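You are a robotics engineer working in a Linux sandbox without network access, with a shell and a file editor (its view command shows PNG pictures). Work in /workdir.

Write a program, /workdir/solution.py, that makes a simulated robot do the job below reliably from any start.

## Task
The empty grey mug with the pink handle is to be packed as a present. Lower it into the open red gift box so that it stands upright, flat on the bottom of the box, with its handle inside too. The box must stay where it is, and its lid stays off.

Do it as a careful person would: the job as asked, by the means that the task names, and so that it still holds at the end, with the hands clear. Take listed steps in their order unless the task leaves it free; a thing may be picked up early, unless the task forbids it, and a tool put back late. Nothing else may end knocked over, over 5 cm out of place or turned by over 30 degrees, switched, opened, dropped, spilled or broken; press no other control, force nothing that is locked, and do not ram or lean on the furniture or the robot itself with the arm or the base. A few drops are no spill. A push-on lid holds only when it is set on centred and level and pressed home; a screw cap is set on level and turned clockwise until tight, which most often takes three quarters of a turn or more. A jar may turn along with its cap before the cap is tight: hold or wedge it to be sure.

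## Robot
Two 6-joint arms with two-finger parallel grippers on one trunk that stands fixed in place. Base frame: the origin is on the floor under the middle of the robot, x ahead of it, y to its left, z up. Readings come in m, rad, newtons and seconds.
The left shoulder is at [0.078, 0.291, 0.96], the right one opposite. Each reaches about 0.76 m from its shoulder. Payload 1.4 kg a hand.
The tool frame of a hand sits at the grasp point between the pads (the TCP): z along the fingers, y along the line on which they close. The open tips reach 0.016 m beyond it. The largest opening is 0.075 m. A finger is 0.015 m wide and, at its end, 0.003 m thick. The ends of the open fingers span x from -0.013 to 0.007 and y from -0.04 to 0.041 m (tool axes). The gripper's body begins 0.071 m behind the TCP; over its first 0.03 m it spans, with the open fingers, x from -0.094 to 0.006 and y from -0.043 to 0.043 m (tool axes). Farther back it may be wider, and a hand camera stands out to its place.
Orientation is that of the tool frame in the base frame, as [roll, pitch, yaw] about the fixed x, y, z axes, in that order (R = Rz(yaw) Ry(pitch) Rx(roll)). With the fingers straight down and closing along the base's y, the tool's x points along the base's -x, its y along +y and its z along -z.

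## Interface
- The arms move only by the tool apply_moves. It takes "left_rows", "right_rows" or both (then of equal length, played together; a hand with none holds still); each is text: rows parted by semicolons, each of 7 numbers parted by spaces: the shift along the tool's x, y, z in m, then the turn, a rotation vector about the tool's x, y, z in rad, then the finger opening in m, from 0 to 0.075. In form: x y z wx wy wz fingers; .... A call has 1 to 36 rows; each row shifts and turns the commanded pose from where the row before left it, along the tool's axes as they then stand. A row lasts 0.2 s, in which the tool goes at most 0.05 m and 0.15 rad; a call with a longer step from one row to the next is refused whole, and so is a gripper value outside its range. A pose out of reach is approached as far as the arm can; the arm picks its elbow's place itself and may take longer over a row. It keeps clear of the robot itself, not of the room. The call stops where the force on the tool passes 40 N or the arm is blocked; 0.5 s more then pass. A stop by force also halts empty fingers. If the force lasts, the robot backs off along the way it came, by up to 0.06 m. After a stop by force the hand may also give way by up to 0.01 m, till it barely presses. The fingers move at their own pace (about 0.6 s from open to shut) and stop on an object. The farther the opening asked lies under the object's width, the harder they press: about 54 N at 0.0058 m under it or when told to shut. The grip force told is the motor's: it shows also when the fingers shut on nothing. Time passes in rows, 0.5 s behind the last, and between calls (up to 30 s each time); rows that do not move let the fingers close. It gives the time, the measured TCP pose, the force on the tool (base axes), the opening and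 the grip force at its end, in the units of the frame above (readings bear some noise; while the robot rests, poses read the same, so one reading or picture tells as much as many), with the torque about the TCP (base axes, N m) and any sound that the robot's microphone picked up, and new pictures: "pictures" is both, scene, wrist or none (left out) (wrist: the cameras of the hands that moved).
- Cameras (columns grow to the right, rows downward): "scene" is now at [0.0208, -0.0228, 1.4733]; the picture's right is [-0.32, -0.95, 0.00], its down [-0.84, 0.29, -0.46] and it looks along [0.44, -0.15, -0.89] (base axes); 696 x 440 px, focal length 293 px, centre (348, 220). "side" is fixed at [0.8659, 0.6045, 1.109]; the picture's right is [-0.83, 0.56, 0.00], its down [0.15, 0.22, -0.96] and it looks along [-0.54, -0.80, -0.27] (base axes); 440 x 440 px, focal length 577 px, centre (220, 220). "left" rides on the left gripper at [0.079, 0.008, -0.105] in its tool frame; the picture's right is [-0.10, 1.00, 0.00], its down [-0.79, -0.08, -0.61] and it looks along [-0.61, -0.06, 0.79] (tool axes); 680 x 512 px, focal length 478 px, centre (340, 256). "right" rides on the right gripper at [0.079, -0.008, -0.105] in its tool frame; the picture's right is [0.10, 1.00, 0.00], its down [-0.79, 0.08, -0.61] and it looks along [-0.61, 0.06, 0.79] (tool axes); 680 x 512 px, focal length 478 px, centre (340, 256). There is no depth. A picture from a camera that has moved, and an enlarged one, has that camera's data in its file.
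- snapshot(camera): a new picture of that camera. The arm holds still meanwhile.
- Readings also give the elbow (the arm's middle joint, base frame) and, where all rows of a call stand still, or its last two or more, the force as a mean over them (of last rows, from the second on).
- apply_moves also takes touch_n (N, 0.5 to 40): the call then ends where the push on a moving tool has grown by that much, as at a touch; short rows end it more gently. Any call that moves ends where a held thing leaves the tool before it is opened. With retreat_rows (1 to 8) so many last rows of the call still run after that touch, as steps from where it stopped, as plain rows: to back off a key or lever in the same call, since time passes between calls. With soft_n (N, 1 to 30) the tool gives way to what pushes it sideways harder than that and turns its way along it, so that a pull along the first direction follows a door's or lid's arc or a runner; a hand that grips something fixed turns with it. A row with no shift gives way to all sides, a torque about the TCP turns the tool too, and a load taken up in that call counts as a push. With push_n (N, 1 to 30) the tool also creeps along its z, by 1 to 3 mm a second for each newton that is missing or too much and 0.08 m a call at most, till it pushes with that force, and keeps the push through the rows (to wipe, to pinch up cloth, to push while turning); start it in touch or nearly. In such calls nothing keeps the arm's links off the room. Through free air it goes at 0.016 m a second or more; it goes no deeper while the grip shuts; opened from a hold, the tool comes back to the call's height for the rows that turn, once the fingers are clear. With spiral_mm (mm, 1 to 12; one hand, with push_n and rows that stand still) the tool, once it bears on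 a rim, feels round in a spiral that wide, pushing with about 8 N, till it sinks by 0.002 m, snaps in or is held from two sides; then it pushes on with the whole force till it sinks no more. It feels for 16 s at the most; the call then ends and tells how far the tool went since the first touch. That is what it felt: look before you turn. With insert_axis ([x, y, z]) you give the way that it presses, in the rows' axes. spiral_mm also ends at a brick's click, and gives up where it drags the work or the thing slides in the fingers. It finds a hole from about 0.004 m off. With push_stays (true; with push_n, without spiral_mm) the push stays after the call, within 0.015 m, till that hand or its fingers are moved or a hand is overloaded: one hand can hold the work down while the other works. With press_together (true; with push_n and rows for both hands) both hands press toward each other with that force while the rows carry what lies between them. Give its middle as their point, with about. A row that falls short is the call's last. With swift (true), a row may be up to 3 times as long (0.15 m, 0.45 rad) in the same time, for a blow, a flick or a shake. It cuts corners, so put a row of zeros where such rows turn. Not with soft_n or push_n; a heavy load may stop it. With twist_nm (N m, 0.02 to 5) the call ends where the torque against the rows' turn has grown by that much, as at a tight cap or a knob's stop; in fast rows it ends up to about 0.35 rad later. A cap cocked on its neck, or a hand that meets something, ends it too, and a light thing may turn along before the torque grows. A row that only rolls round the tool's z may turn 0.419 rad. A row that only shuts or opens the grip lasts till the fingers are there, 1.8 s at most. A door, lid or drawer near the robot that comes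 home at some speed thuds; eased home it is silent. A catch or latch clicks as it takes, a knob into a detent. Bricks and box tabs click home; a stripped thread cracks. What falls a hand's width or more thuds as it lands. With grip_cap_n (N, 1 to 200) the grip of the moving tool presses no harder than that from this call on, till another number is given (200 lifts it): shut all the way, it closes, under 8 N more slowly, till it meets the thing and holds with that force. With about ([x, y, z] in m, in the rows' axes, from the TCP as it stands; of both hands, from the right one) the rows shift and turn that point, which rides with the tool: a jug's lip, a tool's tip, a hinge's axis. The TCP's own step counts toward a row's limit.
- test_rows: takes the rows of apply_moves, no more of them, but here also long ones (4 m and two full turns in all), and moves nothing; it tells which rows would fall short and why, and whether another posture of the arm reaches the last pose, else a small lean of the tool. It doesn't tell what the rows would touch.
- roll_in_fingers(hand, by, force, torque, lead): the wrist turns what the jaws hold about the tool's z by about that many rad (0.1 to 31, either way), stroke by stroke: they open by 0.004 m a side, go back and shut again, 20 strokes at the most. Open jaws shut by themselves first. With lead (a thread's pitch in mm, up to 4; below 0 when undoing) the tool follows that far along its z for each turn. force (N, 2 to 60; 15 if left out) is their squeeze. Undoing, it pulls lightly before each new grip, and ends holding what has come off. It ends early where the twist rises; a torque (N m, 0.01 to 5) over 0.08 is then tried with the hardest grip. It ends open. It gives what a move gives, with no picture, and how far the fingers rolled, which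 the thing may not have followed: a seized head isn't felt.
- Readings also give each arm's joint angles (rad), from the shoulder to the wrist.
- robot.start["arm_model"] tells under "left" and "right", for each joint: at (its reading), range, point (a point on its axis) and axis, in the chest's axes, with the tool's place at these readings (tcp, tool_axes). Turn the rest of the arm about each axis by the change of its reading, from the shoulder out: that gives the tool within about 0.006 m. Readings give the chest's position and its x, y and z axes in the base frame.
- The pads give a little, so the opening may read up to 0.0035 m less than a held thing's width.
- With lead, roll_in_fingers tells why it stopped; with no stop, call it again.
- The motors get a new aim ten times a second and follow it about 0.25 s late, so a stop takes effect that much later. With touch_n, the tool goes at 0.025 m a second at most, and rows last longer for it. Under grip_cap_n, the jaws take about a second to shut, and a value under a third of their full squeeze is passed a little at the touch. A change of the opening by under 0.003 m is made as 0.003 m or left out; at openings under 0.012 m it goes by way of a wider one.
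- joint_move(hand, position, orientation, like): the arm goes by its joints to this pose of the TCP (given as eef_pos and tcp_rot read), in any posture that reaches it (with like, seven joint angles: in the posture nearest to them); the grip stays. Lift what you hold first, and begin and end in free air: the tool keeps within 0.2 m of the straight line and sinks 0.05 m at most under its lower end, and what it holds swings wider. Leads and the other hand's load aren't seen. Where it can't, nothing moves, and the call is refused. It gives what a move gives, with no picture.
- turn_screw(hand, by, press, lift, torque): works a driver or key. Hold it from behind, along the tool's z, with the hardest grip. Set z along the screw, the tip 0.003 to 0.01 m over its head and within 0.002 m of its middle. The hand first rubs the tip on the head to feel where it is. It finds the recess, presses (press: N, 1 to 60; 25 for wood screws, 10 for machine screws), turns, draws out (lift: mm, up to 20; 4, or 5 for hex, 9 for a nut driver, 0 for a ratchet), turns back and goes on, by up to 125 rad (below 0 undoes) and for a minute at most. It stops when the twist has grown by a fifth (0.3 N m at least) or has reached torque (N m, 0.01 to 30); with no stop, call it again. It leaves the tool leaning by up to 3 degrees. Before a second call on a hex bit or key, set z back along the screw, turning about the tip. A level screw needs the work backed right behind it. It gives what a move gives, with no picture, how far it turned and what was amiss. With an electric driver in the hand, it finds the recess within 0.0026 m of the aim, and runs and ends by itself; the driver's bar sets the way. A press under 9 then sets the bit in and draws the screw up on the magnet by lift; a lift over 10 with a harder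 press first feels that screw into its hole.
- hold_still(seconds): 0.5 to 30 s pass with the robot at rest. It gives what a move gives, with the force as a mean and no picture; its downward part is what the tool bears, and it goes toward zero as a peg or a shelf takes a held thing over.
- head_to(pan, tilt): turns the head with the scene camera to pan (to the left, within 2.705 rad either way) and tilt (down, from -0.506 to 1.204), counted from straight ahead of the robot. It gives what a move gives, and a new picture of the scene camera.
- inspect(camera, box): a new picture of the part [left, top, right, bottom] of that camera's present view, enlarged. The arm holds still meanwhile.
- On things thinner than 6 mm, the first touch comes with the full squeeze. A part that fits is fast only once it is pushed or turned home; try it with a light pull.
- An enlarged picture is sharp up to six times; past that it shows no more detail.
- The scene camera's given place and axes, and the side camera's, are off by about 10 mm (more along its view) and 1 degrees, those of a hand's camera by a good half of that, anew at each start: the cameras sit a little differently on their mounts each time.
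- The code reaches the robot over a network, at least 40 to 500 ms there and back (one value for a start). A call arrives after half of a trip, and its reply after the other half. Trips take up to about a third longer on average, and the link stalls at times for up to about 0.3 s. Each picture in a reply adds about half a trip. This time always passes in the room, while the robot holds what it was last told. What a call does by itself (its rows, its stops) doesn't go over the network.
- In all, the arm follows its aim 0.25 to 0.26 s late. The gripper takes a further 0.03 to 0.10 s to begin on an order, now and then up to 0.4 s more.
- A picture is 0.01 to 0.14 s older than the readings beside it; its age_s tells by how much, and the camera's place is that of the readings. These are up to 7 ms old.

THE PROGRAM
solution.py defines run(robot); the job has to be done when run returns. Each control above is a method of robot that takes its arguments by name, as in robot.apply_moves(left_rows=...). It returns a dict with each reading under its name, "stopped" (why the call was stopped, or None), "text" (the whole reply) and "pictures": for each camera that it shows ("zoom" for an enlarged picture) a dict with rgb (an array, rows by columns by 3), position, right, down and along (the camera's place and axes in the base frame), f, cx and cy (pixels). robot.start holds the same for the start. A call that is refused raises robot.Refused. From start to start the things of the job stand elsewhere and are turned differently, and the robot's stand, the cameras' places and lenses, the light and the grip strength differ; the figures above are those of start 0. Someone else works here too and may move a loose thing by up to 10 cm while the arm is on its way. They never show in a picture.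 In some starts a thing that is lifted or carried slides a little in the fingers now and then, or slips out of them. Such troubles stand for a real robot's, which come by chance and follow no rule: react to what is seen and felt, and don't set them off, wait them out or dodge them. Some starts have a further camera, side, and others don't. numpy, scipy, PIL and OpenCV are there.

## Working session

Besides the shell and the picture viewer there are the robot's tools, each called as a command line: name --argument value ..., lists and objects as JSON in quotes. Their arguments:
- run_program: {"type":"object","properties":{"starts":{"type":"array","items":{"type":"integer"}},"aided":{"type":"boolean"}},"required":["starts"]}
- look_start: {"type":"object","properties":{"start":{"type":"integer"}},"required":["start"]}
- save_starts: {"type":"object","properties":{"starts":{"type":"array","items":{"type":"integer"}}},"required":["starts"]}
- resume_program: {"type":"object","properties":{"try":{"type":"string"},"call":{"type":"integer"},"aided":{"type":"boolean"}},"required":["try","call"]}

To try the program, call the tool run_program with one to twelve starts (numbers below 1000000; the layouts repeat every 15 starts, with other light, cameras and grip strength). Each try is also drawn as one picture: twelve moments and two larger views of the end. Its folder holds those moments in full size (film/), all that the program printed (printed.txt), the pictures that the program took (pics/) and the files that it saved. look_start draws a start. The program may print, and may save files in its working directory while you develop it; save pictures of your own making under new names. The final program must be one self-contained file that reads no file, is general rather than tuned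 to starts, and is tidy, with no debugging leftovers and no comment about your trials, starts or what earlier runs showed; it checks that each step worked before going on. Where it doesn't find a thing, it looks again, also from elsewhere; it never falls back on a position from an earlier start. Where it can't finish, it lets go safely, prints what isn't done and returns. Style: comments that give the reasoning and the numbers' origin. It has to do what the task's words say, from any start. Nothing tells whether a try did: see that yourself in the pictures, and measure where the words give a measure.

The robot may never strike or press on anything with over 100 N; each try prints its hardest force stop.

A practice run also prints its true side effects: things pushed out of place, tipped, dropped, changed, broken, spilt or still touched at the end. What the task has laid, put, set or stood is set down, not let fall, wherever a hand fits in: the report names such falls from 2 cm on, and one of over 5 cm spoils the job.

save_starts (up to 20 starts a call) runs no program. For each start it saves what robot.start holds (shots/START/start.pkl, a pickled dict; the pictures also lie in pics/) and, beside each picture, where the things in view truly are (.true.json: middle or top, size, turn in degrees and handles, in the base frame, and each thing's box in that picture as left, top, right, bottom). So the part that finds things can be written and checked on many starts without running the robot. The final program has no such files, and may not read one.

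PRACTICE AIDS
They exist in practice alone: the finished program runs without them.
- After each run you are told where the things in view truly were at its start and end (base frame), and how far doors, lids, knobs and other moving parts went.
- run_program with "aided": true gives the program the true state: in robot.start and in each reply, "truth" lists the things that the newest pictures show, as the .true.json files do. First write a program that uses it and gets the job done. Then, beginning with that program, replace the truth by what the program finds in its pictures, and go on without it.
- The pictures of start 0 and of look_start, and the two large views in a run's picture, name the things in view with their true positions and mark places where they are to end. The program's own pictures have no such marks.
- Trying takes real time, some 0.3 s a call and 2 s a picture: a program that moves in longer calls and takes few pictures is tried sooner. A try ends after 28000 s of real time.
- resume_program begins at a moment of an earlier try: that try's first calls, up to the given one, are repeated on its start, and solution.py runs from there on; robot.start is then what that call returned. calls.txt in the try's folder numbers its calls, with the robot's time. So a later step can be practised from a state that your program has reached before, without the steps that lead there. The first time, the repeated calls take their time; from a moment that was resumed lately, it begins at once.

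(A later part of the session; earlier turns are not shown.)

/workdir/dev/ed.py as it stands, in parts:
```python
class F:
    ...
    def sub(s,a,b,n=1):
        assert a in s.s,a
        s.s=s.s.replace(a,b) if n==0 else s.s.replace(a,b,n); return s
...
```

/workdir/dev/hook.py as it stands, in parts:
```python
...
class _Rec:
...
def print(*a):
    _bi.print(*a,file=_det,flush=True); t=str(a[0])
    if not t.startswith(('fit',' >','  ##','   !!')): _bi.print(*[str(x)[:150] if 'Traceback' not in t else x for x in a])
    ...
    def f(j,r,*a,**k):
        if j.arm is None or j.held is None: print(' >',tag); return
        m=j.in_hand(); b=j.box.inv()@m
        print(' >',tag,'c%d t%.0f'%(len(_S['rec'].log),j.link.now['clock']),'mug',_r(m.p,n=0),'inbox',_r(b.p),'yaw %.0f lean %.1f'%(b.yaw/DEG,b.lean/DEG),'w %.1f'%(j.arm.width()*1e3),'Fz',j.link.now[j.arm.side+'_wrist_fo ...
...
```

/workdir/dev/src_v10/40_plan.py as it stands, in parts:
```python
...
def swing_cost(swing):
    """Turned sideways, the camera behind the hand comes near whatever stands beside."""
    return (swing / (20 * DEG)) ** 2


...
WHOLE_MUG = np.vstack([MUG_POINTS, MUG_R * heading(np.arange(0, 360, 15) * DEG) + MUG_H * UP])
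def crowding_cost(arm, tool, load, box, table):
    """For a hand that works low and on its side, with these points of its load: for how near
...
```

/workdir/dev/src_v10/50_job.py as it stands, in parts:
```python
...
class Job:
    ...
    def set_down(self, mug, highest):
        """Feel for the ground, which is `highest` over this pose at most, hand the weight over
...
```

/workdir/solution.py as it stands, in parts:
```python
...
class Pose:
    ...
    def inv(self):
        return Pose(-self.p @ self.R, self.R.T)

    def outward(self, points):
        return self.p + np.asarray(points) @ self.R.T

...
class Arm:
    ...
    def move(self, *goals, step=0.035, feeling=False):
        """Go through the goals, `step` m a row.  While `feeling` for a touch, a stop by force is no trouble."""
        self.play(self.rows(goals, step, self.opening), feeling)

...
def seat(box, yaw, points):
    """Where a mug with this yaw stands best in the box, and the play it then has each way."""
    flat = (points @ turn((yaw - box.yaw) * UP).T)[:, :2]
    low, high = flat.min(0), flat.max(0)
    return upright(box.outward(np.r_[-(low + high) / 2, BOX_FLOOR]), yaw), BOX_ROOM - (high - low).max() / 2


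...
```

```bash
cd /workdir && cat src/40_plan.py
```

```text
# ---------------------------------------------------------------------------
# Planning.  The mug is wider than the hand opens, so it is pinched by its wall.
# The arms reach it only with the hand tilted; the fingers then close across the
# arm's direction, on the mug's left or right side, which also leaves the hand
# above the box.  How the hand is turned at each end sets the handle into a
# corner of the box, the only place where it has room to spare.
# ---------------------------------------------------------------------------
FINGER_TIP = np.array([0.0065, 0, 0.017])       # the lowest point of a tilted pad
APPROACH_OPENING = 0.045            # 20 mm of play on each side of the wall
ASTRIDE_OPENING = 0.068             # 6 mm under the flanks' width: shut farther, the fingers could ride up
RELEASE_OPENING = 0.020             # 5 mm a side more than a pinch reads
CARRY_HEIGHT = BOX_H + 0.036        # of the mug's foot: clears the box after a slide in the fingers
LOW_HEIGHT = 0.025                  # of the foot, while the mug is only moved across the table
TILTS = np.arange(20, 69, 4) * DEG  # beyond that the palm comes down to the box's rim
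SWINGS = np.arange(-32, 33, 4) * DEG            # of the hand, away from its arm's own direction
NO_WAY = 1000.0                     # the cost of what can't be done
COMFORTABLE = 14.0                  # a plan up to this cost is carried out as it is
# At full stretch the arm shakes and sinks as it moves.  A plan keeps more reach in hand than
# is asked once the hand's true place is known, so that a small surprise doesn't overthrow it.
PLANNED_SPARE, LEAST_SPARE = 0.016, 0.008


def grip_on(side, tilt):
    """The tool's pose on a mug whose x is the hand's azimuth; `side` is 1 on its left."""
    # The pad spans a chord of the wall.  Deeper than this, the chord is so long that the
    # pinch wedges itself loose; and it pushes the mug unless its middle is abreast of the axis.
    depth = np.interp(tilt / DEG, (36, 52, 68), (0.030, 0.023, 0.017))
    ahead = (depth * np.tan(tilt) - 0.012 * np.cos(tilt) + 0.001) / 2
    R = tool_axes(0, tilt)
    return Pose((ahead, side * MUG_BORE, MUG_H - depth) - R @ FINGER_TIP, R)


def hand_azimuth(tool):
    pointing = tool.R[:, 2] - tool.R[:, 0]          # at any tilt, one of the two points ahead
    return np.arctan2(pointing[1], pointing[0])


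def pinch_poses(mug, held, mount):
    """The way to this grip: where the hand stands off, where its camera looks from close by,
    just over the wall, and on it.  It is laid out in the mug's frame."""
    grasp = held.inv()
    over = grasp.shifted((MUG_H + 0.022 - grasp.outward(FINGER_TIP)[2]) * UP)
    back = -heading(hand_azimuth(over))
    # The camera has to see the rim as an oval, so from 35 mm above it and not looking up.
    dip = max(np.arccos(-over.R[2, 2]) - 56 * DEG, 4 * DEG)
    close_by = over.turned(dip * over.R[:, 1], over.p).shifted(0.02 * back - 0.025 * level(over.p))
    close_by = close_by.shifted(max(MUG_H + 0.035 - (close_by @ mount).p[2], 0) * UP)
    stand_off = close_by.shifted(0.09 * back + 0.022 * UP)
    # Beside a fallen mug the table is near: keep above it while the hand's place is in doubt.
    higher = fallen(mug) * UP
    return (mug @ stand_off).shifted(0.07 * higher), (mug @ close_by).shifted(0.05 * higher), mug @ over, mug @ grasp


def finger_points(opening):
    """The backs of both fingers along their two edges, in the tool frame."""
    behind = np.linspace(-0.017, 0.05, 14)
    thickness = np.interp(behind, (-0.017, 0.0097, 0.0217, 0.05), (0.002, 0.0067, 0.012, 0.025))
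    far_edge = np.interp(behind, (-0.017, -0.0078, 0.0097, 0.05), (-0.004, -0.0131, -0.0245, -0.06))
    return np.vstack([np.c_[x, side * (opening / 2 + thickness), -behind]
                      for x in (np.full(14, 0.0075), far_edge) for side in (-1, 1)])


# The lowest parts of a tilted hand behind its fingers: the camera and the palm's front edge.
HAND_POINTS = np.vstack([block((0.076, 0.089, 0.102), (-0.022, 0, 0.022), (-0.135, -0.109)),
                         block((0.012,), (-0.05, -0.025, 0, 0.025, 0.05), (-0.055, -0.095))])
HANDLE_POINTS = handle_line(np.linspace(0, 6, 19))[0]
MUG_POINTS = np.vstack([MUG_R * heading(np.arange(0, 360, 7.5) * DEG)]
                       + [HANDLE_POINTS + HANDLE_TUBE * heading(a * DEG) for a in range(-90, 91, 45)])


def gap_to_box(points, box):
    """How far the nearest of these points stays from the outside of the box."""
    local = box.inward(points)
    return np.maximum(abs(local[:, :2]).max(1) - BOX_OUT, local[:, 2] - BOX_H).min()


def lowered_points(held):
    """All that goes below the box's rim, in the frame of a mug held at `held`."""
    fingers = held.inward(finger_points(RELEASE_OPENING))
    return np.vstack([MUG_POINTS, fingers[fingers[:, 2] < BOX_H - BOX_FLOOR + 0.005]])


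def seat(box, yaw, points):
    """Where a mug with this yaw stands best in the box, and the play it then has each way."""
    flat = (points @ turn((yaw - box.yaw) * UP).T)[:, :2]
    low, high = flat.min(0), flat.max(0)
    return upright(box.outward(np.r_[-(low + high) / 2, BOX_FLOOR]), yaw), BOX_ROOM - (high - low).max() / 2


def shortfall(value, least, ample):
    """The cost of a margin: none from `ample` on, 10 at `least`, no way under that."""
    return NO_WAY if value < least else 10 * max(0.0, (ample - value) / (ample - least)) ** 2


def reach_cost(arm, tool, lift, least=PLANNED_SPARE):
    return shortfall(min(arm.spare_reach(tool), arm.spare_reach(tool.shifted(lift * UP))), least, 0.045)


def swing_cost(swing):
    """Turned sideways, the camera behind the hand comes near whatever stands beside."""
    return (swing / (20 * DEG)) ** 2


def tilt_cost(tilt):
    """A steep hand pinches deeper and keeps its camera high."""
    return (max(tilt - 36 * DEG, 0) / (9 * DEG)) ** 2


def best_seat(arm, held, box, lift=CARRY_HEIGHT, least_spare=PLANNED_SPARE):
    """The cheapest way to stand a mug held like this in the box: (cost, the mug's pose)."""
    points = lowered_points(held)
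    straight = arm.azimuth_to(box.p) - hand_azimuth(held.inv())
    best = (NO_WAY, None)
    for swing in SWINGS:
        mug, play = seat(box, straight + swing, points)
        cost = swing_cost(swing) + 2 * shortfall(play, 0.005, 0.014)
        if cost < best[0]:
            tool = mug @ held.inv()
            cost += (reach_cost(arm, tool, lift, least_spare)
                     + shortfall(gap_to_box(tool.outward(HAND_POINTS), box), 0.008, 0.02))
            if cost < best[0]:
                best = (cost, mug)
    return best


def grasps(arms, mug, box, lift):
    """All ways to take the mug and raise it by `lift`, cheapest first: (cost, arm, held)."""
    found, fingers = [], finger_points(APPROACH_OPENING)
    for arm, side, tilt, swing in itertools.product(arms, (-1, 1), TILTS, SWINGS):
        tool = upright(mug.p, arm.azimuth_to(mug.p) + swing) @ grip_on(side, tilt)
        # A hand on the mug's outer side hides less from the head.
        cost = swing_cost(swing) + tilt_cost(tilt) + (side != arm.sign) + reach_cost(arm, tool, lift)
        if cost < NO_WAY:
            held = tool.inv() @ mug
            to_handle = np.linalg.norm(held.outward(HANDLE_POINTS)[:, None] - fingers, axis=2).min()
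            hand = tool.outward(np.vstack([fingers, HAND_POINTS]))
            cost += shortfall(to_handle - HANDLE_TUBE, 0.008, 0.018) + shortfall(gap_to_box(hand, box), 0.008, 0.025)
            if cost < NO_WAY:
                found.append((cost, arm, held))
    return sorted(found, key=lambda way: way[0])


def best_packing(arms, mug, box):
    """The cheapest way to take the mug and stand it in the box: (cost, arm, held)."""
    best = (NO_WAY, None, None)
    for cost, arm, held in grasps(arms, mug, box, CARRY_HEIGHT):
        if cost >= best[0]:
            break
        cost += best_seat(arm, held, box)[0]
        if cost < best[0]:
            best = (cost, arm, held)
    return best


def staging_places(arms, mug, box, table):
    """The five best free places for the mug: within easy reach of the arm nearest the box."""
    packer = min(arms, key=lambda arm: np.linalg.norm(arm.base - box.p))
    places, found = table.free_places(place_of(mug)), []
    # Within 0.52 m the arm reaches with ease; within 0.18 m of the box the hand has little room.
    cost = (np.maximum(np.linalg.norm((places - packer.base)[:, :2], axis=1), 0.52)
            + 2 * np.maximum(0.18 - np.linalg.norm(places - box.p, axis=1), 0)
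            + 0.15 * np.linalg.norm(places - place_of(mug), axis=1))
    for place in places[np.argsort(cost)]:
        if all(np.linalg.norm(place - other) >= 0.035 for other in found):
            found.append(place)
    return found[:5]


def best_staging(arms, mug, box, table):
    """The cheapest way to stand the mug somewhere else and pack it from there:
    (cost of both, arm, held, the mug's new pose)."""
    best, takes = (NO_WAY, None, None, None), grasps(arms, mug, box, LOW_HEIGHT)
    for place, swing in itertools.product(staging_places(arms, mug, box, table), (0, -20 * DEG, 20 * DEG)):
        moves = []
        for cost, arm, held in takes[:40]:
            staged = upright(place, arm.azimuth_to(place) + swing - hand_azimuth(held.inv()))
            moves.append((cost + swing_cost(swing) + reach_cost(arm, staged @ held.inv(), LOW_HEIGHT)
                          + passing_cost(held, mug, staged, box), arm, held, staged))
        cost, arm, held, staged = min(moves, key=lambda move: move[0], default=best)
        if 0.5 * cost < best[0] and cost < NO_WAY:      # half: a low carry asks less of the grip
            cost = 0.5 * cost + best_packing(arms, staged, box)[0]
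            if cost < best[0]:
                best = (cost, arm, held, staged)
    return best


def passing_cost(held, start, end, box):
    """For how near mug and hand come to the box on a low way between these poses of the mug."""
    points = np.vstack([MUG_POINTS, held.inward(np.vstack([finger_points(RELEASE_OPENING), HAND_POINTS]))])
    gap = min(gap_to_box(between(start, end, share).outward(points), box) for share in (0.25, 0.5, 0.75, 1))
    return shortfall(gap, 0.012, 0.03)


def rising_place(arm, held, mug, box, table):
    """Where the mug is best raised to go over the box's rim; up to there it is carried low.
    Held off its middle, a mug that slips swings towards the pinch and lands about its own
    radius that way, so that side needs room too: 5 cm to the box, the table's edge and all else."""
    aside, best = MUG_R * level(held.inv().p), (NO_WAY, None)
    for place in [mug.p, *table.free_places(mug.p)]:
        pose = upright(place, mug.yaw + arm.azimuth_to(place) - arm.azimuth_to(mug.p))
        gaps = np.array([gap_to_box(pose.outward(np.vstack([MUG_POINTS, MUG_POINTS + aside])), box),
                         table.room_at(pose.outward(aside)) - MUG_R])
        # A centimetre costs 1 on the high way, 0.4 on the low way, and 3 where room is missing.
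        cost = 100 * (np.linalg.norm(place - box.p) + 0.4 * np.linalg.norm(place - mug.p)
                      + 3 * np.maximum(0.05 - gaps, 0).sum())
        if cost < best[0]:
            cost += 2 * reach_cost(arm, pose @ held.inv(), CARRY_HEIGHT, LEAST_SPARE)
            cost += 0 if place is mug.p else 2 * passing_cost(held, mug, pose, box)
            if cost < best[0]:
                best = (cost, pose)
    if best[1] is None:
        raise Trouble("held like this, the mug can't be raised over the box's rim")
    return best[1]


def spread(corners):
    """Points all through the block with these corners, under 25 mm apart."""
    return block(*[np.linspace(a, b, int((b - a) / 0.025) + 2) for a, b in zip(corners.min(0), corners.max(0))])


WHOLE_HAND = np.vstack([finger_points(APPROACH_OPENING), *map(spread, (PALM, WRIST, STALK, HOUSING))])
WHOLE_MUG = np.vstack([MUG_POINTS, MUG_R * heading(np.arange(0, 360, 15) * DEG) + MUG_H * UP])


def crowding_cost(arm, tool, load, box, table):
    """For a hand that works low and on its side, with these points of its load: for how near
    it comes to its limits, the box, the table, and the other things, which are up to 55 mm high."""
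    cost = shortfall(arm.spare_reach(tool), PLANNED_SPARE, 0.045)
    if cost >= NO_WAY:
        return cost
    wrist = arm.joints_at(tool)[1] + block(*[(-0.035, 0, 0.035)] * 3)
    points = np.vstack([tool.outward(WHOLE_HAND), wrist, *load])
    heights = points[:, 2] - TABLE_Z
    return (cost + shortfall(gap_to_box(points, box), 0.004, 0.03) + shortfall(heights.min(), 0.008, 0.025)
            + shortfall(np.maximum(table.room_at(points, True), heights - 0.055).min(), 0.002, 0.02))


def righting_way(mug, stood):
    """The poses through which a lying mug is turned about its middle, with 25 mm of air under
    its corners, and brought over the place where it is to stand."""
    start, end = mug.shifted(0.05 * UP) @ MUG_MIDDLE, stood.shifted(0.04 * UP) @ MUG_MIDDLE
    return [between(start, end, share) @ MUG_MIDDLE.inv() for share in np.linspace(0, 1, 5)]


def best_righting(arms, mug, box, table):
    """The cheapest way to stand a lying mug up: (cost, arm, held, the mug's new pose).  It is the
    usual pinch, at the top of the wall or so far round from it that the hand comes from above."""
    takes, top = [], np.arctan2(mug.R[2, 1], mug.R[2, 0])
    for arm, side, tilt, roll in itertools.product(arms, (-1, 1), TILTS, np.arange(0, 57, 8) * DEG):
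        held = (upright(np.zeros(3), top - side * (90 * DEG + roll)) @ grip_on(side, tilt)).inv()
        cost = tilt_cost(tilt) + max(crowding_cost(arm, pose, [], box, table)
                                     for pose in pinch_poses(mug, held, arm.mount))
        takes.append((cost, arm, held))
    best, places = (NO_WAY, None, None, None), staging_places(arms, mug, box, table) + [place_of(mug)]
    for cost, arm, held in sorted(takes, key=lambda way: way[0]):
        if cost >= best[0]:
            break
        for (rank, place), swing in itertools.product(enumerate(places), (0, -25 * DEG, 25 * DEG)):
            stood = upright(place, arm.azimuth_to(place) + swing - hand_azimuth(held.inv()))
            total = cost + rank + swing_cost(swing) + max(
                crowding_cost(arm, pose @ held.inv(), [pose.outward(WHOLE_MUG)], box, table)
                for pose in righting_way(mug, stood))
            if total < best[0]:
                best = (total, arm, held, stood)
    return best


def astride_poses(mug, held):
    """As `pinch_poses`, for the open fingers that come down on both flanks of a fallen mug."""
    grasp = mug @ held.inv()
    over, back = grasp.shifted(0.028 * UP), -heading(hand_azimuth(grasp))
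    # The camera has all of the mug in view from 10 cm back, with the hand tilted by 30 degrees at most.
    dip = max(np.arccos(-over.R[2, 2]) - 30 * DEG, 0)
    close_by = over.turned(dip * over.R[:, 1], over.outward(FINGER_TIP)).shifted(0.1 * back)
    return close_by.shifted(0.04 * back + 0.05 * UP), close_by, over, grasp


def best_turning(arms, mug, box, table):
    """The cheapest way to lay a fallen mug somewhere else and stand it up from there:
    (cost of both, arm, held, the mug's new pose).  The open fingertips meet its wall 9 mm
    above its widest part, where friction holds it."""
    best, here, takes = (NO_WAY, None, None, None), place_of(mug), []
    for arm, end, tilt in itertools.product(arms, (0, np.pi), TILTS):
        R = tool_axes(opening_of(mug) + end, tilt)
        held = Pose(here + (MUG_R + 0.009) * UP - R @ FINGER_TIP, R).inv() @ mug
        takes.append((max(crowding_cost(arm, pose, [], box, table) for pose in astride_poses(mug, held)), arm, held))
    for place, angle in itertools.product(staging_places(arms, mug, box, table) + [here],
                                          np.arange(-100, 101, 20) * DEG):
        laid = mug.turned(angle * UP, here).shifted(place - here)
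        way = [between(mug, laid, share).shifted(LOW_HEIGHT * UP) for share in (0.25, 0.5, 0.75, 1)]
        cost, arm, held = min([(cost + max(crowding_cost(arm, pose @ held.inv(), [pose.outward(WHOLE_MUG)], box, table)
                                           for pose in way), arm, held)
                               for cost, arm, held in takes if cost < best[0]],
                              key=lambda move: move[0], default=best[:3])
        if cost < best[0]:
            # Where it can't be stood up from there either, it helps if its opening has come round.
            progress = 60 + 30 * laid.R[0, 2] if laid.R[0, 2] < mug.R[0, 2] - 0.2 else NO_WAY
            cost += min(best_righting(arms, laid, box, table)[0], progress)
            if cost < best[0]:
                best = (cost, arm, held, laid)
        if best[0] < COMFORTABLE / 2:
            break
    return best


def lookout(arm, target, head):
    """Where this arm holds its camera to see the target from as far beside the head as it can,
    or None."""
    best, heads_view = (0, None), unit(target - head)
    # Look through the middle of the open fingers, 15 mm past their tips.
    gap = unit(np.array([0.0, 0.0, 0.032]) - arm.mount.p)
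    ahead = tool_axes(0, 0) @ gap
    for azimuth, slope, distance in itertools.product(np.arange(-120, 121, 6) * DEG, np.arange(16, 41, 8) * DEG,
                                                      np.arange(0.4, 0.8, 0.04)):
        R = tool_axes(azimuth, 90 * DEG - slope - np.arctan2(ahead[0], -ahead[2]))
        view = R @ gap
        tool = Pose(target - distance * view - R @ arm.mount.p, R)
        merit = np.linalg.norm(np.cross(view, heads_view)) / distance
        if (merit > best[0] and arm.sign * np.cross(view, heads_view)[2] > 0
                and abs(wrap(azimuth - arm.azimuth_to(tool.p))) < 70 * DEG
                and tool.p[2] > TABLE_Z + 0.21 and 0.045 < arm.spare_reach(tool) < 0.3):
            best = (merit, tool)
    return best[1]
```

```bash
cd /workdir && cat src/50_job.py
```

```text
# ---------------------------------------------------------------------------
# The job.
# ---------------------------------------------------------------------------
MUG_WEIGHT = 3.4                    # N, from the force readings with and without it
HEAD_VIEWS = [(-0.1, 0.87, 0.0), (-0.5, 0.8, 0.1), (0.35, 0.8, 0.1)]     # pan, tilt, arms wider by
ROUNDS = 12
# Heights of the foot over the box's floor at which the mug is measured and centred again.
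CHECK_HEIGHTS = (BOX_H + 0.02, BOX_H + 0.002, 0.06, 0.022)
# How the mug may have swung in the fingers, the least first.
LEANS = [np.zeros(3)] + [ring * 5 * DEG * heading(k * 60 * DEG / ring) for ring in (1, 2, 3) for k in range(6 * ring)]


def still(thing):
    """The thing as something to measure a camera by."""
    return Body(thing, doubt(FIXED, FIXED), thing.marks, thing.solids)


def find_camera(camera, thing, reach):
    """Put a hand's camera where it sees the thing as its picture shows it, which may be `reach` m
    beside where it is expected.  Returns how well it fits."""
    middle, metres, radians = thing.outward(thing.middle), camera.doubt[0], camera.doubt[3]

    def seeds():
        lock_on(camera, thing, camera, reach, along_sight(
            camera, thing, np.linspace(-3, 3, 9) * metres, np.linspace(-1.5, 1.5, 5) * radians))
        yield
        # Locking on leaves the direction from which the thing is seen as it was.
        locked = camera.pose()
        for orbit in np.vstack([k * radians * heading(np.arange(4) * 90 * DEG) for k in (0.75, 1.5)]):
            camera.put(locked.turned(locked.R @ orbit, middle))
            yield

    # Mug and box show about 100 marks; a fit that has lost the mug's rim shows under 40.
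    return best_fit([camera], [thing], seeds(), np.minimum(NARROWING, reach / 4), fewest=60)


def find_held(cameras, mug, box):
    """Put the held mug where the cameras see it: near where the hand should have it, or else
    up to 3 cm away and swung in the fingers.  Returns how well it fits."""
    def seeds():
        for reach, leans, tries in ((0.009, LEANS[:7], 3), (0.03, LEANS, 5)):
            body = Body(mug.expected, mug.doubt, body_marks, [MUG_SOLID])
            for pose in likely_poses(cameras, body, reach, leans, [box])[:tries]:
                body.put(pose)
                fit(cameras, [box, body], NARROWING[2:6])
                yaw, pink = handle_yaw(cameras, body, [box], 36 * DEG)
                mug.put(body @ upright(np.zeros(3), yaw if pink > 3 else 0.0))
                yield
            mug.doubt = mug.doubt * 3

    return best_fit(cameras, [box, mug], seeds(), NARROWING[2:], fewest=20)


class Job:
    def __init__(self, robot):
        self.link = Link(robot)
        self.arms = [Arm(self.link, side) for side in ("left", "right")]
        self.eye = self.wide = None     # the head camera's fitted pose and its whole view
        self.box = self.mug = None
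        self.arm = self.held = None     # the arm at work and the mug's pose in its hand
        self.holding = self.astride = False         # astride: by both flanks, not by a pinch of the wall
        self.stagings = self.turnings = 0           # moves of the standing and the fallen mug so far
        self.returns = 0                # attempts to put the held mug back
        self.watcher = None             # the other arm, while its camera looks on

    # --- the head camera ---------------------------------------------------
    def zoom(self, point, radius):
        middle = self.wide.project(self.eye, point)
        half = radius * self.wide.f / np.linalg.norm(point - self.eye.p)
        low = np.clip(middle - half, 0, self.wide.size - 20)
        high = np.clip(middle + half, low + 20, self.wide.size)
        reply = self.link.call("inspect", camera="scene", box=[int(v) for v in (*low, *high)])
        return Picture(reply["pictures"]["zoom"])

    def head(self, *pictures, doubts=doubt(FIXED, FIXED), **masking):
        return Camera(self.eye, doubts, pictures, [s for arm in self.arms for s in arm.screens(**masking)])

    def look_at_both(self, mug):
        return self.zoom((mug.p + self.box.p) / 2 + 0.05 * UP, np.linalg.norm(mug.p - self.box.p) / 2 + 0.1)

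    def check_unmoved(self, picture, name, thing, other):
        """Someone may have moved the thing since the survey.  Only what the arms can't hide counts."""
        share, count = agreement(self.head(picture, girth=0.055), thing, [other])
        if share < 0.35 and count > 40:
            raise Trouble("the %s is no longer where it was" % name)

    def find_box(self):
        """The box and an enlarged picture of it, or None twice."""
        known = [self.box.pose()] if self.box else []
        for guess in known + box_guesses(self.eye, self.wide, TABLE_Z):
            camera = self.head(self.zoom(guess.p + 0.05 * UP, 0.13))
            box = box_body(guess, [0.03, 0.03, 0.015, 0.02, 0.02, 0.3])
            lock_on(camera, box, box, 0.02)
            fit([camera], [box], (0.01, 0.008) + NARROWING)
            share, count = agreement(camera, box)
            if share > 0.65 and count > 60:
                return box, camera.pictures[0]
        return None, None

    def find_mug(self, box, box_picture):
        """The mug, in the box or on the table, and an enlarged picture of it, or None twice."""
        for guess in [None] + mug_guesses(self.eye, self.wide, TABLE_Z, standing_outline):
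            camera = self.head(box_picture if guess is None else self.zoom(guess.p + 0.05 * UP, 0.1))
            mug = Body(guess or box.shifted(BOX_FLOOR * UP), [0.03, 0.03, 0.015, 0.02, 0.02, FIXED],
                       body_marks, [MUG_SOLID])
            lock_on(camera, mug, mug, 0.03, others=[box])
            fit([camera], [mug, still(box)], (0.006,) + NARROWING)
            share, count = agreement(camera, mug, [box])
            if share > 0.7 and count > 75:
                yaw, pink = handle_yaw([camera], mug, [box])
                if pink > 1 or guess is None:       # the pen pot has the mug's size, but no handle
                    return mug_body(mug @ upright(np.zeros(3), yaw), mug.doubt), camera.pictures[0]
        return self.find_fallen_mug(box)

    def find_fallen_mug(self, box):
        """The same for a mug that has slipped and lies on the table."""
        for guess in mug_guesses(self.eye, self.wide, TABLE_Z, lying_outline):
            camera, fits = self.head(self.zoom(guess.p + MUG_R * UP, 0.11)), []
            mug = Body(guess, [0.03, 0.03, 0.015, 0.02, 0.02, 0.3], lying_marks, [MUG_SOLID], MUG_MIDDLE.p)
            for directions in np.arange(0, 360, 7.5).reshape(8, 6) * DEG:
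                lock_on(camera, mug, mug, 0.03, [lying(guess.p, direction) for direction in directions], [box])
                mug.expected = mug.pose()
                fit([camera], [mug, still(box)], (0.006,) + NARROWING)
                fits.append((*agreement(camera, mug, [box]), mug.pose()))
            share, count, pose = max(fits, key=lambda found: found[0] * (found[1] > 50))
            if share > 0.75 and count > 50:
                ways = [lying((pose @ MUG_MIDDLE).p - MUG_R * UP, opening_of(pose), side) for side in (-1, 1)]
                # The handle is on the side that faces the head only if it shows there.
                far, near = sorted(ways, key=lambda way: way.R[:, 0] @ (self.eye.p - way.p))
                mug.put(near if handle_yaw([camera], near, [box], 9 * DEG)[1] > 2 else far)
                return mug, camera.pictures[0]
        return None, None

    def survey(self):
        """Find box and mug, with the arms out of the way.  That both stand level also
        corrects the head camera's told pose, which is good to 10 mm and a degree."""
        for pan, tilt, wider in HEAD_VIEWS:
            for arm in self.arms:
                arm.park(wider)
                if arm.mount is None:
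                    arm.measure_mount()
            self.wide = Picture(self.link.call("head_to", pan=pan, tilt=tilt)["pictures"]["scene"])
            self.eye = self.wide.told
            box, box_picture = self.find_box()
            mug, mug_picture = self.find_mug(box, box_picture) if box else (None, None)
            if mug:
                break
        else:
            raise Trouble("I can't find the mug standing, or lying on the table" if box else "I can't find the box")
        box.expected, box.doubt = upright(np.r_[box.p[:2], TABLE_Z], box.yaw), standing(0.05, 0.0005, 0.5)
        mug.expected, mug.doubt = upright(np.r_[mug.p[:2], TABLE_Z], mug.yaw), standing(0.05, 0.0005, 0.5)
        if fallen(mug):                 # its wall tapers, so its axis is level only within a degree
            mug.expected = Pose(np.r_[mug.p[:2], TABLE_Z + MUG_R - 0.001], mug.R)
            mug.doubt = [0.05, 0.05, 0.001, DEG, DEG, 0.5]
        elif abs(box.inward(mug.p)[:2]).max() < BOX_OUT + MUG_R - 0.01:     # in the box, it may not be flat
            mug.expected, mug.doubt = mug.expected.shifted(BOX_FLOOR * UP), [0.05, 0.05, 0.01, 0.1, 0.1, 0.5]
        camera = self.head(*{id(p): p for p in (box_picture, mug_picture)}.values(), doubts=doubt(0.01, DEG))
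        fit([camera], [box, mug])
        self.eye, self.box, self.mug = camera.pose(), box, mug

    def packed(self):
        """Does the mug stand upright on the box's floor?  One camera tells its height to 7 mm.
        The handle is then inside too: caught on the rim, it tips the mug or holds it 40 mm up."""
        mug = self.box.inv() @ self.mug
        return mug.lean < 4 * DEG and mug.p[2] < BOX_FLOOR + 0.015 and abs(mug.p[:2]).max() < BOX_ROOM - MUG_R + 0.008

    # --- taking the mug ----------------------------------------------------
    def locate_hand(self, reach, doubts, pivot=None):
        """Find the hand from the mug in its camera.  Tells whether that worked: a mug that is
        more than `reach` m from where the camera should see it has been moved."""
        camera = self.arm.camera(doubts, [(self.box, BOX_SOLIDS), (self.mug, [HANDLE_SOLID])])
        camera.pivot = pivot
        mug = Body(self.mug, doubt(FIXED, FIXED), lying_marks if fallen(self.mug) else body_marks)
        share, top = find_camera(camera, mug, reach), mug.outward(MUG_H * UP)
        if share < 0.72 or np.linalg.norm(camera.inward(top) - camera.expected.inward(top)) > reach:
            return False
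        self.arm.learn(camera.pose(), self.arm.mount)
        return True

    def approach(self, arm, held, astride=False):
        """Come near the mug for this grip, and find out where the hand really is.  Returns the
        hand's last two poses: over the mug and on it."""
        self.arm, self.held, self.astride = arm, held, astride
        arm.opening = OPEN if astride else APPROACH_OPENING
        stand_off, close_by, over, grasp = (astride_poses(self.mug, held) if astride
                                            else pinch_poses(self.mug, held, arm.mount))
        if fallen(self.mug):            # the wrist may have far to turn: do that high up
            arm.move(arm.poised(stand_off.p), stand_off.shifted(0.11 * UP))
        arm.move(stand_off.shifted(0.06 * UP), stand_off)
        picture = self.look_at_both(self.mug)
        self.check_unmoved(picture, "mug", self.mug, self.box)
        self.check_unmoved(picture, "box", self.box, self.mug)
        # The readings can be 35 mm and 7 degrees off, enough to lose the mug from the picture's edge.
        if not self.locate_hand(0.05, doubt(0.015, 4 * DEG)):
            arm.move(stand_off.turned(14 * DEG * over.R[:, 1], stand_off.p))
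            if not self.locate_hand(0.06, doubt(0.015, 5 * DEG)):
                arm.forget()
                raise Trouble("the hand's camera doesn't find the mug")
            arm.move(stand_off)
            self.locate_hand(0.03, doubt(0.008, 2 * DEG))
        # A round mug looks the same from all sides: the hand may still be turned about the
        # spot where it saw the mug.  That shows once it has moved, as up to 13 mm.
        spot = arm.pose().inv() @ self.mug @ upright(MUG_H * UP, 0)
        arm.move(stand_off, close_by, step=0.02)
        if not self.locate_hand(0.017, [0.002] * 3 + [0.5 * DEG, 0.5 * DEG, 4 * DEG], arm.pose() @ spot):
            raise Trouble("the mug is no longer under the hand")
        if arm.spare_reach(over) < LEAST_SPARE:
            raise Trouble("the arm doesn't reach the mug for this grip")
        return over, grasp

    def pinch(self, over, grasp):
        arm, axis = self.arm, self.mug.R[:, 2]
        arm.settle(over)
        arm.move(grasp, step=0.01)
        arm.settle(grasp, tries=4)
        if (arm.pose().p - grasp.p) @ axis > 0.006 or np.linalg.norm(arm.pose().p - grasp.p) > 0.011:
            raise Trouble("the fingers don't get down over the mug's wall")
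        arm.grip(0.0)
        for higher in (0.002, 0.004):
            if arm.width() > 0.0096:    # the pads sit askew or too deep, and would work loose
                arm.grip(RELEASE_OPENING)
                arm.settle(grasp.shifted(higher * axis), within=0.0015)
                arm.grip(0.0)
        self.note_grip()

    def straddle(self, over, grasp):
        self.arm.settle(over)
        self.arm.move(grasp.shifted(0.012 * UP), step=0.01)
        self.feel_down(grasp)
        self.arm.grip(ASTRIDE_OPENING)
        self.note_grip()

    def note_grip(self):
        self.held, self.holding, self.returns = self.arm.pose().inv() @ self.mug, True, 0
        self.check_grip()

    def gripping(self):
        """Does something keep the fingers apart?"""
        return self.arm.width() > self.arm.opening + 0.0015

    def check_grip(self):
        # Flat pads on the curved 4 mm wall read 4 to 12 mm.
        if not self.gripping() or self.arm.width() > 0.016 and not self.astride:
            raise Trouble("the fingers don't hold the mug")

    def in_hand(self):
        return self.arm.pose() @ self.held

    def lift(self):
        """Off the table: without bracing, the weight would bend the arm and drag the mug by 2 cm."""
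        arm = self.arm
        arm.move(arm.braced(arm.pose().shifted(0.025 * UP), MUG_WEIGHT, self.in_hand().p), step=0.008)

    def rise(self, height):
        """Until the mug's foot is this high."""
        for _ in range(4):
            short = height - self.in_hand().p[2]
            if short > 0.003:
                self.arm.move(self.arm.pose().shifted(short * UP), step=0.015)
            self.check_grip()
            if height - self.in_hand().p[2] < 0.005:
                return
        raise Trouble("the arm doesn't get the mug high enough")

    def carry(self, mug):
        """Up to this pose's height, then across.  The arm is never sent down first: its
        joints would then rest on their friction and sink by up to 2 cm on the way."""
        self.rise(mug.p[2])
        self.arm.move(mug.shifted(max(self.in_hand().p[2] - mug.p[2], 0) * UP) @ self.held.inv(), step=0.018)
        self.check_grip()

    # --- watching the held mug ---------------------------------------------
    def post_watcher(self):
        """The head can't tell near from far to a few mm; the free hand's camera, from the side, can."""
        watcher = next(arm for arm in self.arms if arm is not self.arm)
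        post = lookout(watcher, self.box.p + 0.11 * UP, self.eye.p)
        if post is None:
            return
        self.watcher = watcher
        for reach in (0.1, 0.02):       # the first look shows how far off the hand points
            watcher.move(post)
            camera = watcher.camera(doubt(0.015, 4 * DEG), self.arm.screens() + [(self.in_hand(), [MUG_SOLID])])
            if find_camera(camera, still(self.box), reach) < 0.65:
                watcher.forget()
                raise Trouble("the free hand's camera doesn't find the box")
            watcher.learn(camera.pose(), watcher.mount)

    def watch(self):
        """Measure the held mug and the box, and from the mug, where the hand is."""
        mug = mug_body(self.in_hand(), doubt(0.006, 3 * DEG))
        box = box_body(self.box, standing(0.005, FIXED, 2 * DEG))
        cameras = [self.head(self.look_at_both(mug))]
        if self.watcher:
            cameras.append(self.watcher.camera(doubt(0.003, 0.5 * DEG), self.arm.screens()))
        if find_held(cameras, mug, box) < 0.55:
            raise Trouble("I can't see the mug in the hand")
        self.check_unmoved(cameras[0].pictures[0], "box", box, mug)
        # The hand's camera has told how the hand is turned, so a turn of the mug is a swing
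        # in the fingers; a shift of the pinched spot is put down to the arm.
        hand = Pose(mug.outward(self.held.inv().p), self.arm.pose().R)
        self.box, self.held = box, hand.inv() @ mug
        self.arm.learn(mug, self.held)

    # --- setting it down ---------------------------------------------------
    def steer(self, mug):
        """Bring the held mug to this pose, up or down in short steps that each mend the last."""
        arm, goal, stalls = self.arm, mug @ self.held.inv(), 0
        while abs(above := arm.pose().p[2] - goal.p[2]) > 0.012:
            arm.move(goal.shifted((above - np.copysign(0.012, above)) * UP), step=0.006)
            stalls = stalls + 1 if abs(arm.pose().p[2] - goal.p[2]) > abs(above) - 0.003 else 0
            if stalls > 3:                          # friction accounts for 25 mm of lost travel at most
                raise Trouble("something is in the mug's way")
        arm.settle(goal, within=0.0015, tries=4)
        self.check_grip()

    def feel_down(self, goal):
        """Lower the hand until it bears on something.  Returns how far over this goal that is.
        The joints' friction alone can stall it for some steps, so far from the goal it tries longer."""
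        arm, stalls = self.arm, 0
        for _ in range(40):
            height = arm.pose().p[2] - goal.p[2]
            arm.move(goal.shifted((height - 0.005) * UP), step=0.005, feeling=True)
            stalls = stalls + 1 if arm.pose().p[2] - goal.p[2] > height - 0.0015 else 0
            if stalls >= (2 if height < 0.008 else 7):
                return height
        raise Trouble("I feel nothing under the hand")

    def set_down(self, mug, highest):
        """Feel for the ground, which is `highest` over this pose at most, hand the weight over
        to it, and let go."""
        arm, goal = self.arm, mug @ self.held.inv()
        if self.feel_down(goal) > highest:
            raise Trouble("something stops the mug on its way down")
        # Two stalled steps have given off a third of the weight; with most of the rest
        # off too, the arm doesn't spring up when the fingers open.
        rest = goal.shifted((arm.pose().p[2] - goal.p[2]) * UP)
        arm.move(arm.braced(rest, -0.5 * MUG_WEIGHT, mug.p), step=0.005)
        self.let_go()

    def let_go(self):
        self.arm.grip(OPEN if self.astride else RELEASE_OPENING)
        self.holding = False
        self.arm.move(self.arm.pose().shifted(0.06 * (UP if self.astride else self.mug.R[:, 2])), step=0.01)

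    def choose_yaw(self, lift):
        cost, mug = best_seat(self.arm, self.held, self.box, lift, LEAST_SPARE)
        if cost >= NO_WAY:
            raise Trouble("held like this, the mug doesn't go into the box")
        return mug.yaw

    def pack(self, arm, held, table):
        way = self.approach(arm, held)
        yaw = self.choose_yaw(CARRY_HEIGHT)
        beside = rising_place(arm, held, self.mug, self.box, table)
        self.pinch(*way)
        self.lift()
        if np.linalg.norm(beside.p - self.mug.p) > 0.01:
            self.carry(beside.shifted(LOW_HEIGHT * UP))
            self.mug = beside           # the place to put it back on
        for height in (0, CARRY_HEIGHT):
            self.rise(TABLE_Z + height)
            if arm.width() < 0.005:     # the pads no longer span a chord of the wall, only its rim
                raise Trouble("the mug has slid to the fingertips")
        goal = seat(self.box, yaw, lowered_points(self.held))[0]
        self.carry(goal.shifted((CARRY_HEIGHT - BOX_FLOOR) * UP))
        self.post_watcher()
        self.watch()
        yaw = self.choose_yaw(CHECK_HEIGHTS[0])
        for height in CHECK_HEIGHTS:
            for leeway in (1, 1, 1.5, 2):   # a half-hidden mug measures less well: then less must do
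                goal, play = seat(self.box, yaw, lowered_points(self.held))
                self.steer(goal.shifted(height * UP))
                self.watch()
                mug, points = self.box.inv() @ self.in_hand(), lowered_points(self.held)
                if (BOX_ROOM - abs(mug.outward(points)[:, :2]).max() > min(0.008, 0.6 * play) / leeway
                        and mug.lean < 3 * DEG * leeway):
                    break
            else:
                raise Trouble("the mug won't stay centred over the box")
        self.set_down(seat(self.box, yaw, points)[0], 0.015)

    def stage(self, arm, held, staged):
        """Stand the mug where it can be packed from."""
        way = self.approach(arm, held)
        if reach_cost(arm, staged @ held.inv(), LOW_HEIGHT, LEAST_SPARE) >= NO_WAY:
            raise Trouble("held like this, the mug doesn't get to a better place")
        self.pinch(*way)
        self.lift()
        self.carry(staged.shifted(LOW_HEIGHT * UP))
        self.set_down(staged, 0.035)
        self.stagings += 1

    def turn_round(self, arm, held, laid):
        """Lay the fallen mug so that it can be stood up."""
        self.turnings += 1
        self.straddle(*self.approach(arm, held, astride=True))
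        self.lift()
        self.carry(laid.shifted(LOW_HEIGHT * UP))
        self.set_down(laid, 0.035)

    def stand_up(self, arm, held, stood):
        """Take the mug that lies on its side, turn it upright in the air, and stand it on the table."""
        self.pinch(*self.approach(arm, held))
        self.lift()
        way = righting_way(self.mug, stood)
        self.carry(way[0])
        arm.move(*[pose @ self.held.inv() for pose in way[1:]], step=0.018)
        self.mug = stood
        self.check_grip()
        self.set_down(stood, np.inf)

    # --- all together ------------------------------------------------------
    def put_back(self):
        """Stand the mug where it left the table or, if that fails thrice, on what is under it."""
        here, self.returns = self.in_hand(), self.returns + 1
        below = here.shifted((self.mug.p[2] - here.p[2]) * UP)
        if self.returns > 3:
            return self.set_down(below, np.inf)
        if np.linalg.norm((here.p - self.mug.p)[:2]) > 0.02:
            height = LOW_HEIGHT
            if passing_cost(self.held, self.mug, below, self.box) >= NO_WAY:
                height = CARRY_HEIGHT
                if here.p[2] < TABLE_Z + BOX_H:
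                    self.steer(here.shifted((TABLE_Z + BOX_H - here.p[2]) * UP))
            self.carry(self.mug.shifted(max(height, self.in_hand().p[2] - TABLE_Z + 0.01) * UP))
        if self.in_hand().p[2] > self.mug.p[2] + 0.03:
            self.steer(self.mug.shifted(0.02 * UP))
        self.set_down(self.mug, np.inf)

    def withdraw(self):
        """Both hands empty, then up, back and away from the things."""
        if self.watcher:
            self.watcher.park()
            self.watcher = None
        if self.holding and self.gripping():
            self.put_back()
        if self.arm:
            self.holding, self.arm.opening = False, OPEN if self.astride else max(self.arm.opening, RELEASE_OPENING)
            hand = self.arm.pose()
            if fallen(self.mug) and not self.astride:       # out of its opening first, the wrist unrolled last
                hand = hand.shifted(np.clip(MUG_H + 0.03 - self.mug.inward(hand.p)[2], 0, 0.06) * self.mug.R[:, 2])
                self.arm.move(hand, hand.shifted(0.11 * UP), self.arm.poised(hand.p), step=0.02)
                hand = self.arm.pose()
            clear = hand.shifted(max(TABLE_Z + MUG_H + 0.045 - hand.p[2], 0) * UP)
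            self.arm.move(clear, step=0.01)
            self.arm.move(clear.shifted(-0.1 * level(hand.p - self.arm.base) + 0.06 * UP))
            self.arm.park()
            self.arm = None

    def advance(self):
        """Pack the mug or, if that would stretch the arm or cramp the hand, move it to a better place."""
        table = TableMap(self.head(self.zoom(place_of(self.mug), TableMap.SPAN)), self.mug, self.box)
        if fallen(self.mug):
            cost, *righting = best_righting(self.arms, self.mug, self.box, table)
            if cost > COMFORTABLE and self.turnings < 3:        # two turns are enough for any direction
                turning_cost, *turning = best_turning(self.arms, self.mug, self.box, table)
                if turning_cost + 3 < min(cost, NO_WAY):
                    return self.turn_round(*turning)
            if cost >= NO_WAY:
                raise Trouble("the mug lies where neither arm can stand it up")
            return self.stand_up(*righting)
        cost, arm, held = best_packing(self.arms, self.mug, self.box)
        if cost > COMFORTABLE:
            staged_cost, *staging = best_staging(self.arms, self.mug, self.box, table)
            if staged_cost + 3 + 8 * self.stagings < min(cost, NO_WAY):     # each move must pay better
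                return self.stage(*staging)
        if cost >= NO_WAY:
            raise Trouble("neither arm can take the mug and reach the box with it")
        self.pack(arm, held, table)


def run(robot):
    job, reasons, home = Job(robot), ["it doesn't stand in the box"], None
    for rounds_left in range(ROUNDS, -1, -1):
        try:
            job.withdraw()
            job.survey()
            home = home or job.box.pose()
            if job.packed():
                print("Done: the mug stands in the box, handle inside, and the hands are clear.")
                shift = np.linalg.norm(job.box.p - home.p)
                if shift > 0.015:       # two surveys differ by up to half of that
                    print("But the box is %.0f mm from where it stood at first." % (1000 * shift))
                return
            if rounds_left:
                job.advance()
        except Trouble as trouble:
            reasons.append(str(trouble))
            if job.arm is None and reasons[-3:] == [reasons[-1]] * 3:     # with nothing touched, nothing will change
                break
            print("Starting over: %s." % trouble)
    print("Not done: the mug is not packed (%s)." % reasons[-1])
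```

```bash
cd /workdir && cat > /tmp/e1.py <<'EOF'
import sys; sys.path.insert(0,'dev')
from ed import F
with F('src/50_job.py') as f:
    f.sub('''        self.watcher = None             # the other arm, while its camera looks on

''','''        self.watcher = None             # the other arm, while its camera looks on
        self.lowered = False            # was the mug still in the hand just over the box's floor?

''')
    f.sub('''        self.set_down(seat(self.box, yaw, points)[0], 0.015)
''','''        self.lowered = True
        self.set_down(seat(self.box, yaw, points)[0], 0.015)
''')
    f.sub('''                shift = np.linalg.norm(job.box.p - home.p)
''','''                if not job.lowered:
                    print("But it slipped from the fingers and fell the last of the way.")
                shift = np.linalg.norm(job.box.p - home.p)
''')
EOF
python3 /tmp/e1.py && ./build.sh final && awk 'length>118{print FILENAME": "FNR": "length}' solution.py; python3 -m pyflakes solution.py 2>&1 | head; tail -30 solution.py; cat dev/hook.py | head -60; ls runs | tail -5
```

```text
solution.py: 1191: 119
python3.13: No module named pyflakes
            if staged_cost + 3 + 8 * self.stagings < min(cost, NO_WAY):     # each move must pay better
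                return self.stage(*staging)
        if cost >= NO_WAY:
            raise Trouble("neither arm can take the mug and reach the box with it")
        self.pack(arm, held, table)


def run(robot):
    job, reasons, home = Job(robot), ["it doesn't stand in the box"], None
    for rounds_left in range(ROUNDS, -1, -1):
        try:
            job.withdraw()
            job.survey()
            home = home or job.box.pose()
            if job.packed():
                print("Done: the mug stands in the box, handle inside, and the hands are clear.")
                if not job.lowered:
                    print("But it slipped from the fingers and fell the last of the way.")
                shift = np.linalg.norm(job.box.p - home.p)
                if shift > 0.015:       # two surveys differ by up to half of that
                    print("But the box is %.0f mm from where it stood at first." % (1000 * shift))
                return
            if rounds_left:
                job.advance()
        except Trouble as trouble:
            reasons.append(str(trouble))
            if job.arm is None and reasons[-3:] == [reasons[-1]] * 3:     # with nothing touched, nothing will change
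                break
            print("Starting over: %s." % trouble)
    print("Not done: the mug is not packed (%s)." % reasons[-1])


# ======================= development hook =======================
import pickle as _pk, time as _tm, traceback as _tb
def _r(x,k=1e3,n=1): return np.round(np.asarray(x,float)*k,n).tolist()
class _Rec:
    def __init__(s,robot): s._r=robot; s.log=[]; s.start=robot.start; s.Refused=robot.Refused
    def __getattr__(s,n):
        f=getattr(s._r,n)
        def g(**k):
            r=f(**k); s.log.append((n,k,r))
            if r.get('stopped') or 'sound' in r.get('text','') : print('   !!',len(s.log),n,r.get('stopped'),[l for l in r['text'].split('\n') if 'sound' in l or 'stop' in l])
            return r
        return g
_S={'n':0,'fits':[]}
import builtins as _bi
_det=open('detail.txt','w')
def print(*a):
    _bi.print(*a,file=_det,flush=True); t=str(a[0])
    if not t.startswith(('fit',' >','  ##','   !!')): _bi.print(*[str(x)[:150] if 'Traceback' not in t else x for x in a])
def _draw(cam,things,pic):
    im=pic.rgb[...,::-1].copy()
    for t in things:
        _,u,n,K=visible_marks(cam,pic,t,things)
        if not len(u): continue
        w=max(0.0009*pixels_per_metre(cam,pic,t),1.5); off,st=find_edges(pic,u,n,K,w)
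        for p,o,s in zip(u,off,st): cv2.circle(im,tuple(np.round(p*8).astype(int)),9,(0,255,0) if s>3 and abs(o)<=w else (255,0,255),-1,cv2.LINE_AA,3)
    return im
_fit=fit
def fit(cameras,things,*a,**k):
    import sys
    _fit(cameras,things,*a,**k); who=sys._getframe(1).f_code.co_name; 
    if who in('best_fit','seeds','find_mount'): return
    _report(cameras,things,who)
def _report(cameras,things,who):
    _S['n']+=1
    ims=[_draw(c,things,p) for c in cameras for p in c.pictures]; H=max(i.shape[0] for i in ims)
    cv2.imwrite('fit%03d_%s.jpg'%(_S['n'],who),np.hstack([np.pad(i,((0,H-i.shape[0]),(0,0),(0,0))) for i in ims]),[1,90])
    s='fit%03d c%d %s'%(_S['n'],len(_S['rec'].log),who)
    for t in things:
        s+=' | '+' '.join('%.2f/%d'%agreement(c,t,things) for c in cameras)
        if t.doubt[0]>1e-5: s+=' p%s y%.0f l%.1f d%s'%(_r(t.p),t.yaw/DEG,t.lean/DEG,_r(t.p-t.expected.p))
    for c in cameras:
        if c.doubt[0]>1e-5: s+=' | cam%s %s'%(_r(c.p-c.expected.p,n=0),_r(turn_vector(c.R@c.expected.R.T),1/DEG))
    print(s)
_bf=best_fit
def best_fit(cameras,things,*a,**k):
    import sys
    r=_bf(cameras,things,*a,**k); _report(cameras,things,sys._getframe(3).f_code.co_name); return r
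_fm=find_mount
def find_mount(p,told,o):
    r=_fm(p,told,o); print('fit mount %.2f'%r[0],_r(r[1].p-told.p)); return r
def _wrap(cls,name,after=None):
    f=getattr(cls,name)
    def g(self,*a,**k):
        try: r=f(self,*a,**k)
        except Trouble as e: print('  ##',name,'trouble:',e); raise
        if after: after(self,r,*a,**k)
        return r
    setattr(cls,name,g)
044_start131
044_start132
044_start133
044_start134
044_start135
```

```bash
cd /workdir && cat > /tmp/e2.py <<'EOF'
import sys; sys.path.insert(0,'dev')
from ed import F
with F('src/50_job.py') as f:
    f.sub('''        self.held, self.holding, self.returns = self.arm.pose().inv() @ self.mug, True, 0
''','''        self.held = self.arm.pose().inv() @ self.mug
        self.holding, self.lowered, self.returns = True, False, 0
''')
with F('src/40_plan.py') as f:
    f.sub('''        cost, arm, held = min([(cost + max(crowding_cost(arm, pose @ held.inv(), [pose.outward(WHOLE_MUG)], box, table)
                                           for pose in way), arm, held)
                               for cost, arm, held in takes if cost < best[0]],
                              key=lambda move: move[0], default=best[:3])
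''','''        cost, arm, held = min([(cost + way_cost(arm, held, way, box, table), arm, held)
                               for cost, arm, held in takes if cost < best[0]],
                              key=lambda move: move[0], default=best[:3])
''')
    f.sub('''            total = cost + rank + swing_cost(swing) + max(
                crowding_cost(arm, pose @ held.inv(), [pose.outward(WHOLE_MUG)], box, table)
                for pose in righting_way(mug, stood))
''','''            total = cost + rank + swing_cost(swing) + way_cost(arm, held, righting_way(mug, stood), box, table)
''')
    f.sub('''def righting_way(mug, stood):
''','''def way_cost(arm, held, way, box, table):
    """The worst crowding while the held mug goes through these poses."""
    return max(crowding_cost(arm, pose @ held.inv(), [pose.outward(WHOLE_MUG)], box, table) for pose in way)


def righting_way(mug, stood):
''')
EOF
python3 /tmp/e2.py && ./build.sh final && awk 'length>118{print FILENAME": "FNR": "length}' solution.py
python3 - <<'EOF'
import ast,re,collections
s=open('/workdir/solution.py').read(); t=ast.parse(s)
names=set()
for n in ast.walk(t):
    if isinstance(n,(ast.FunctionDef,ast.ClassDef)): names.add(n.name)
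    if isinstance(n,ast.Name) and isinstance(n.ctx,ast.Store): names.add(n.id)
    if isinstance(n,ast.arg): names.add(n.arg)
    if isinstance(n,ast.Attribute) and isinstance(n.ctx,ast.Store): names.add(n.attr)
    if isinstance(n,ast.alias): names.add(n.asname or n.name)
use=collections.Counter()
for n in ast.walk(t):
    if isinstance(n,ast.Name) and isinstance(n.ctx,ast.Load): use[n.id]+=1
    if isinstance(n,ast.Attribute) and isinstance(n.ctx,ast.Load): use[n.attr]+=1
print([n for n in names if not use[n]])
EOF
grep -n -i -E "trial|start [0-9]|earlier run|debug|todo|truth|open\(" solution.py
```

```text
['__matmul__', '_', 'run']
```

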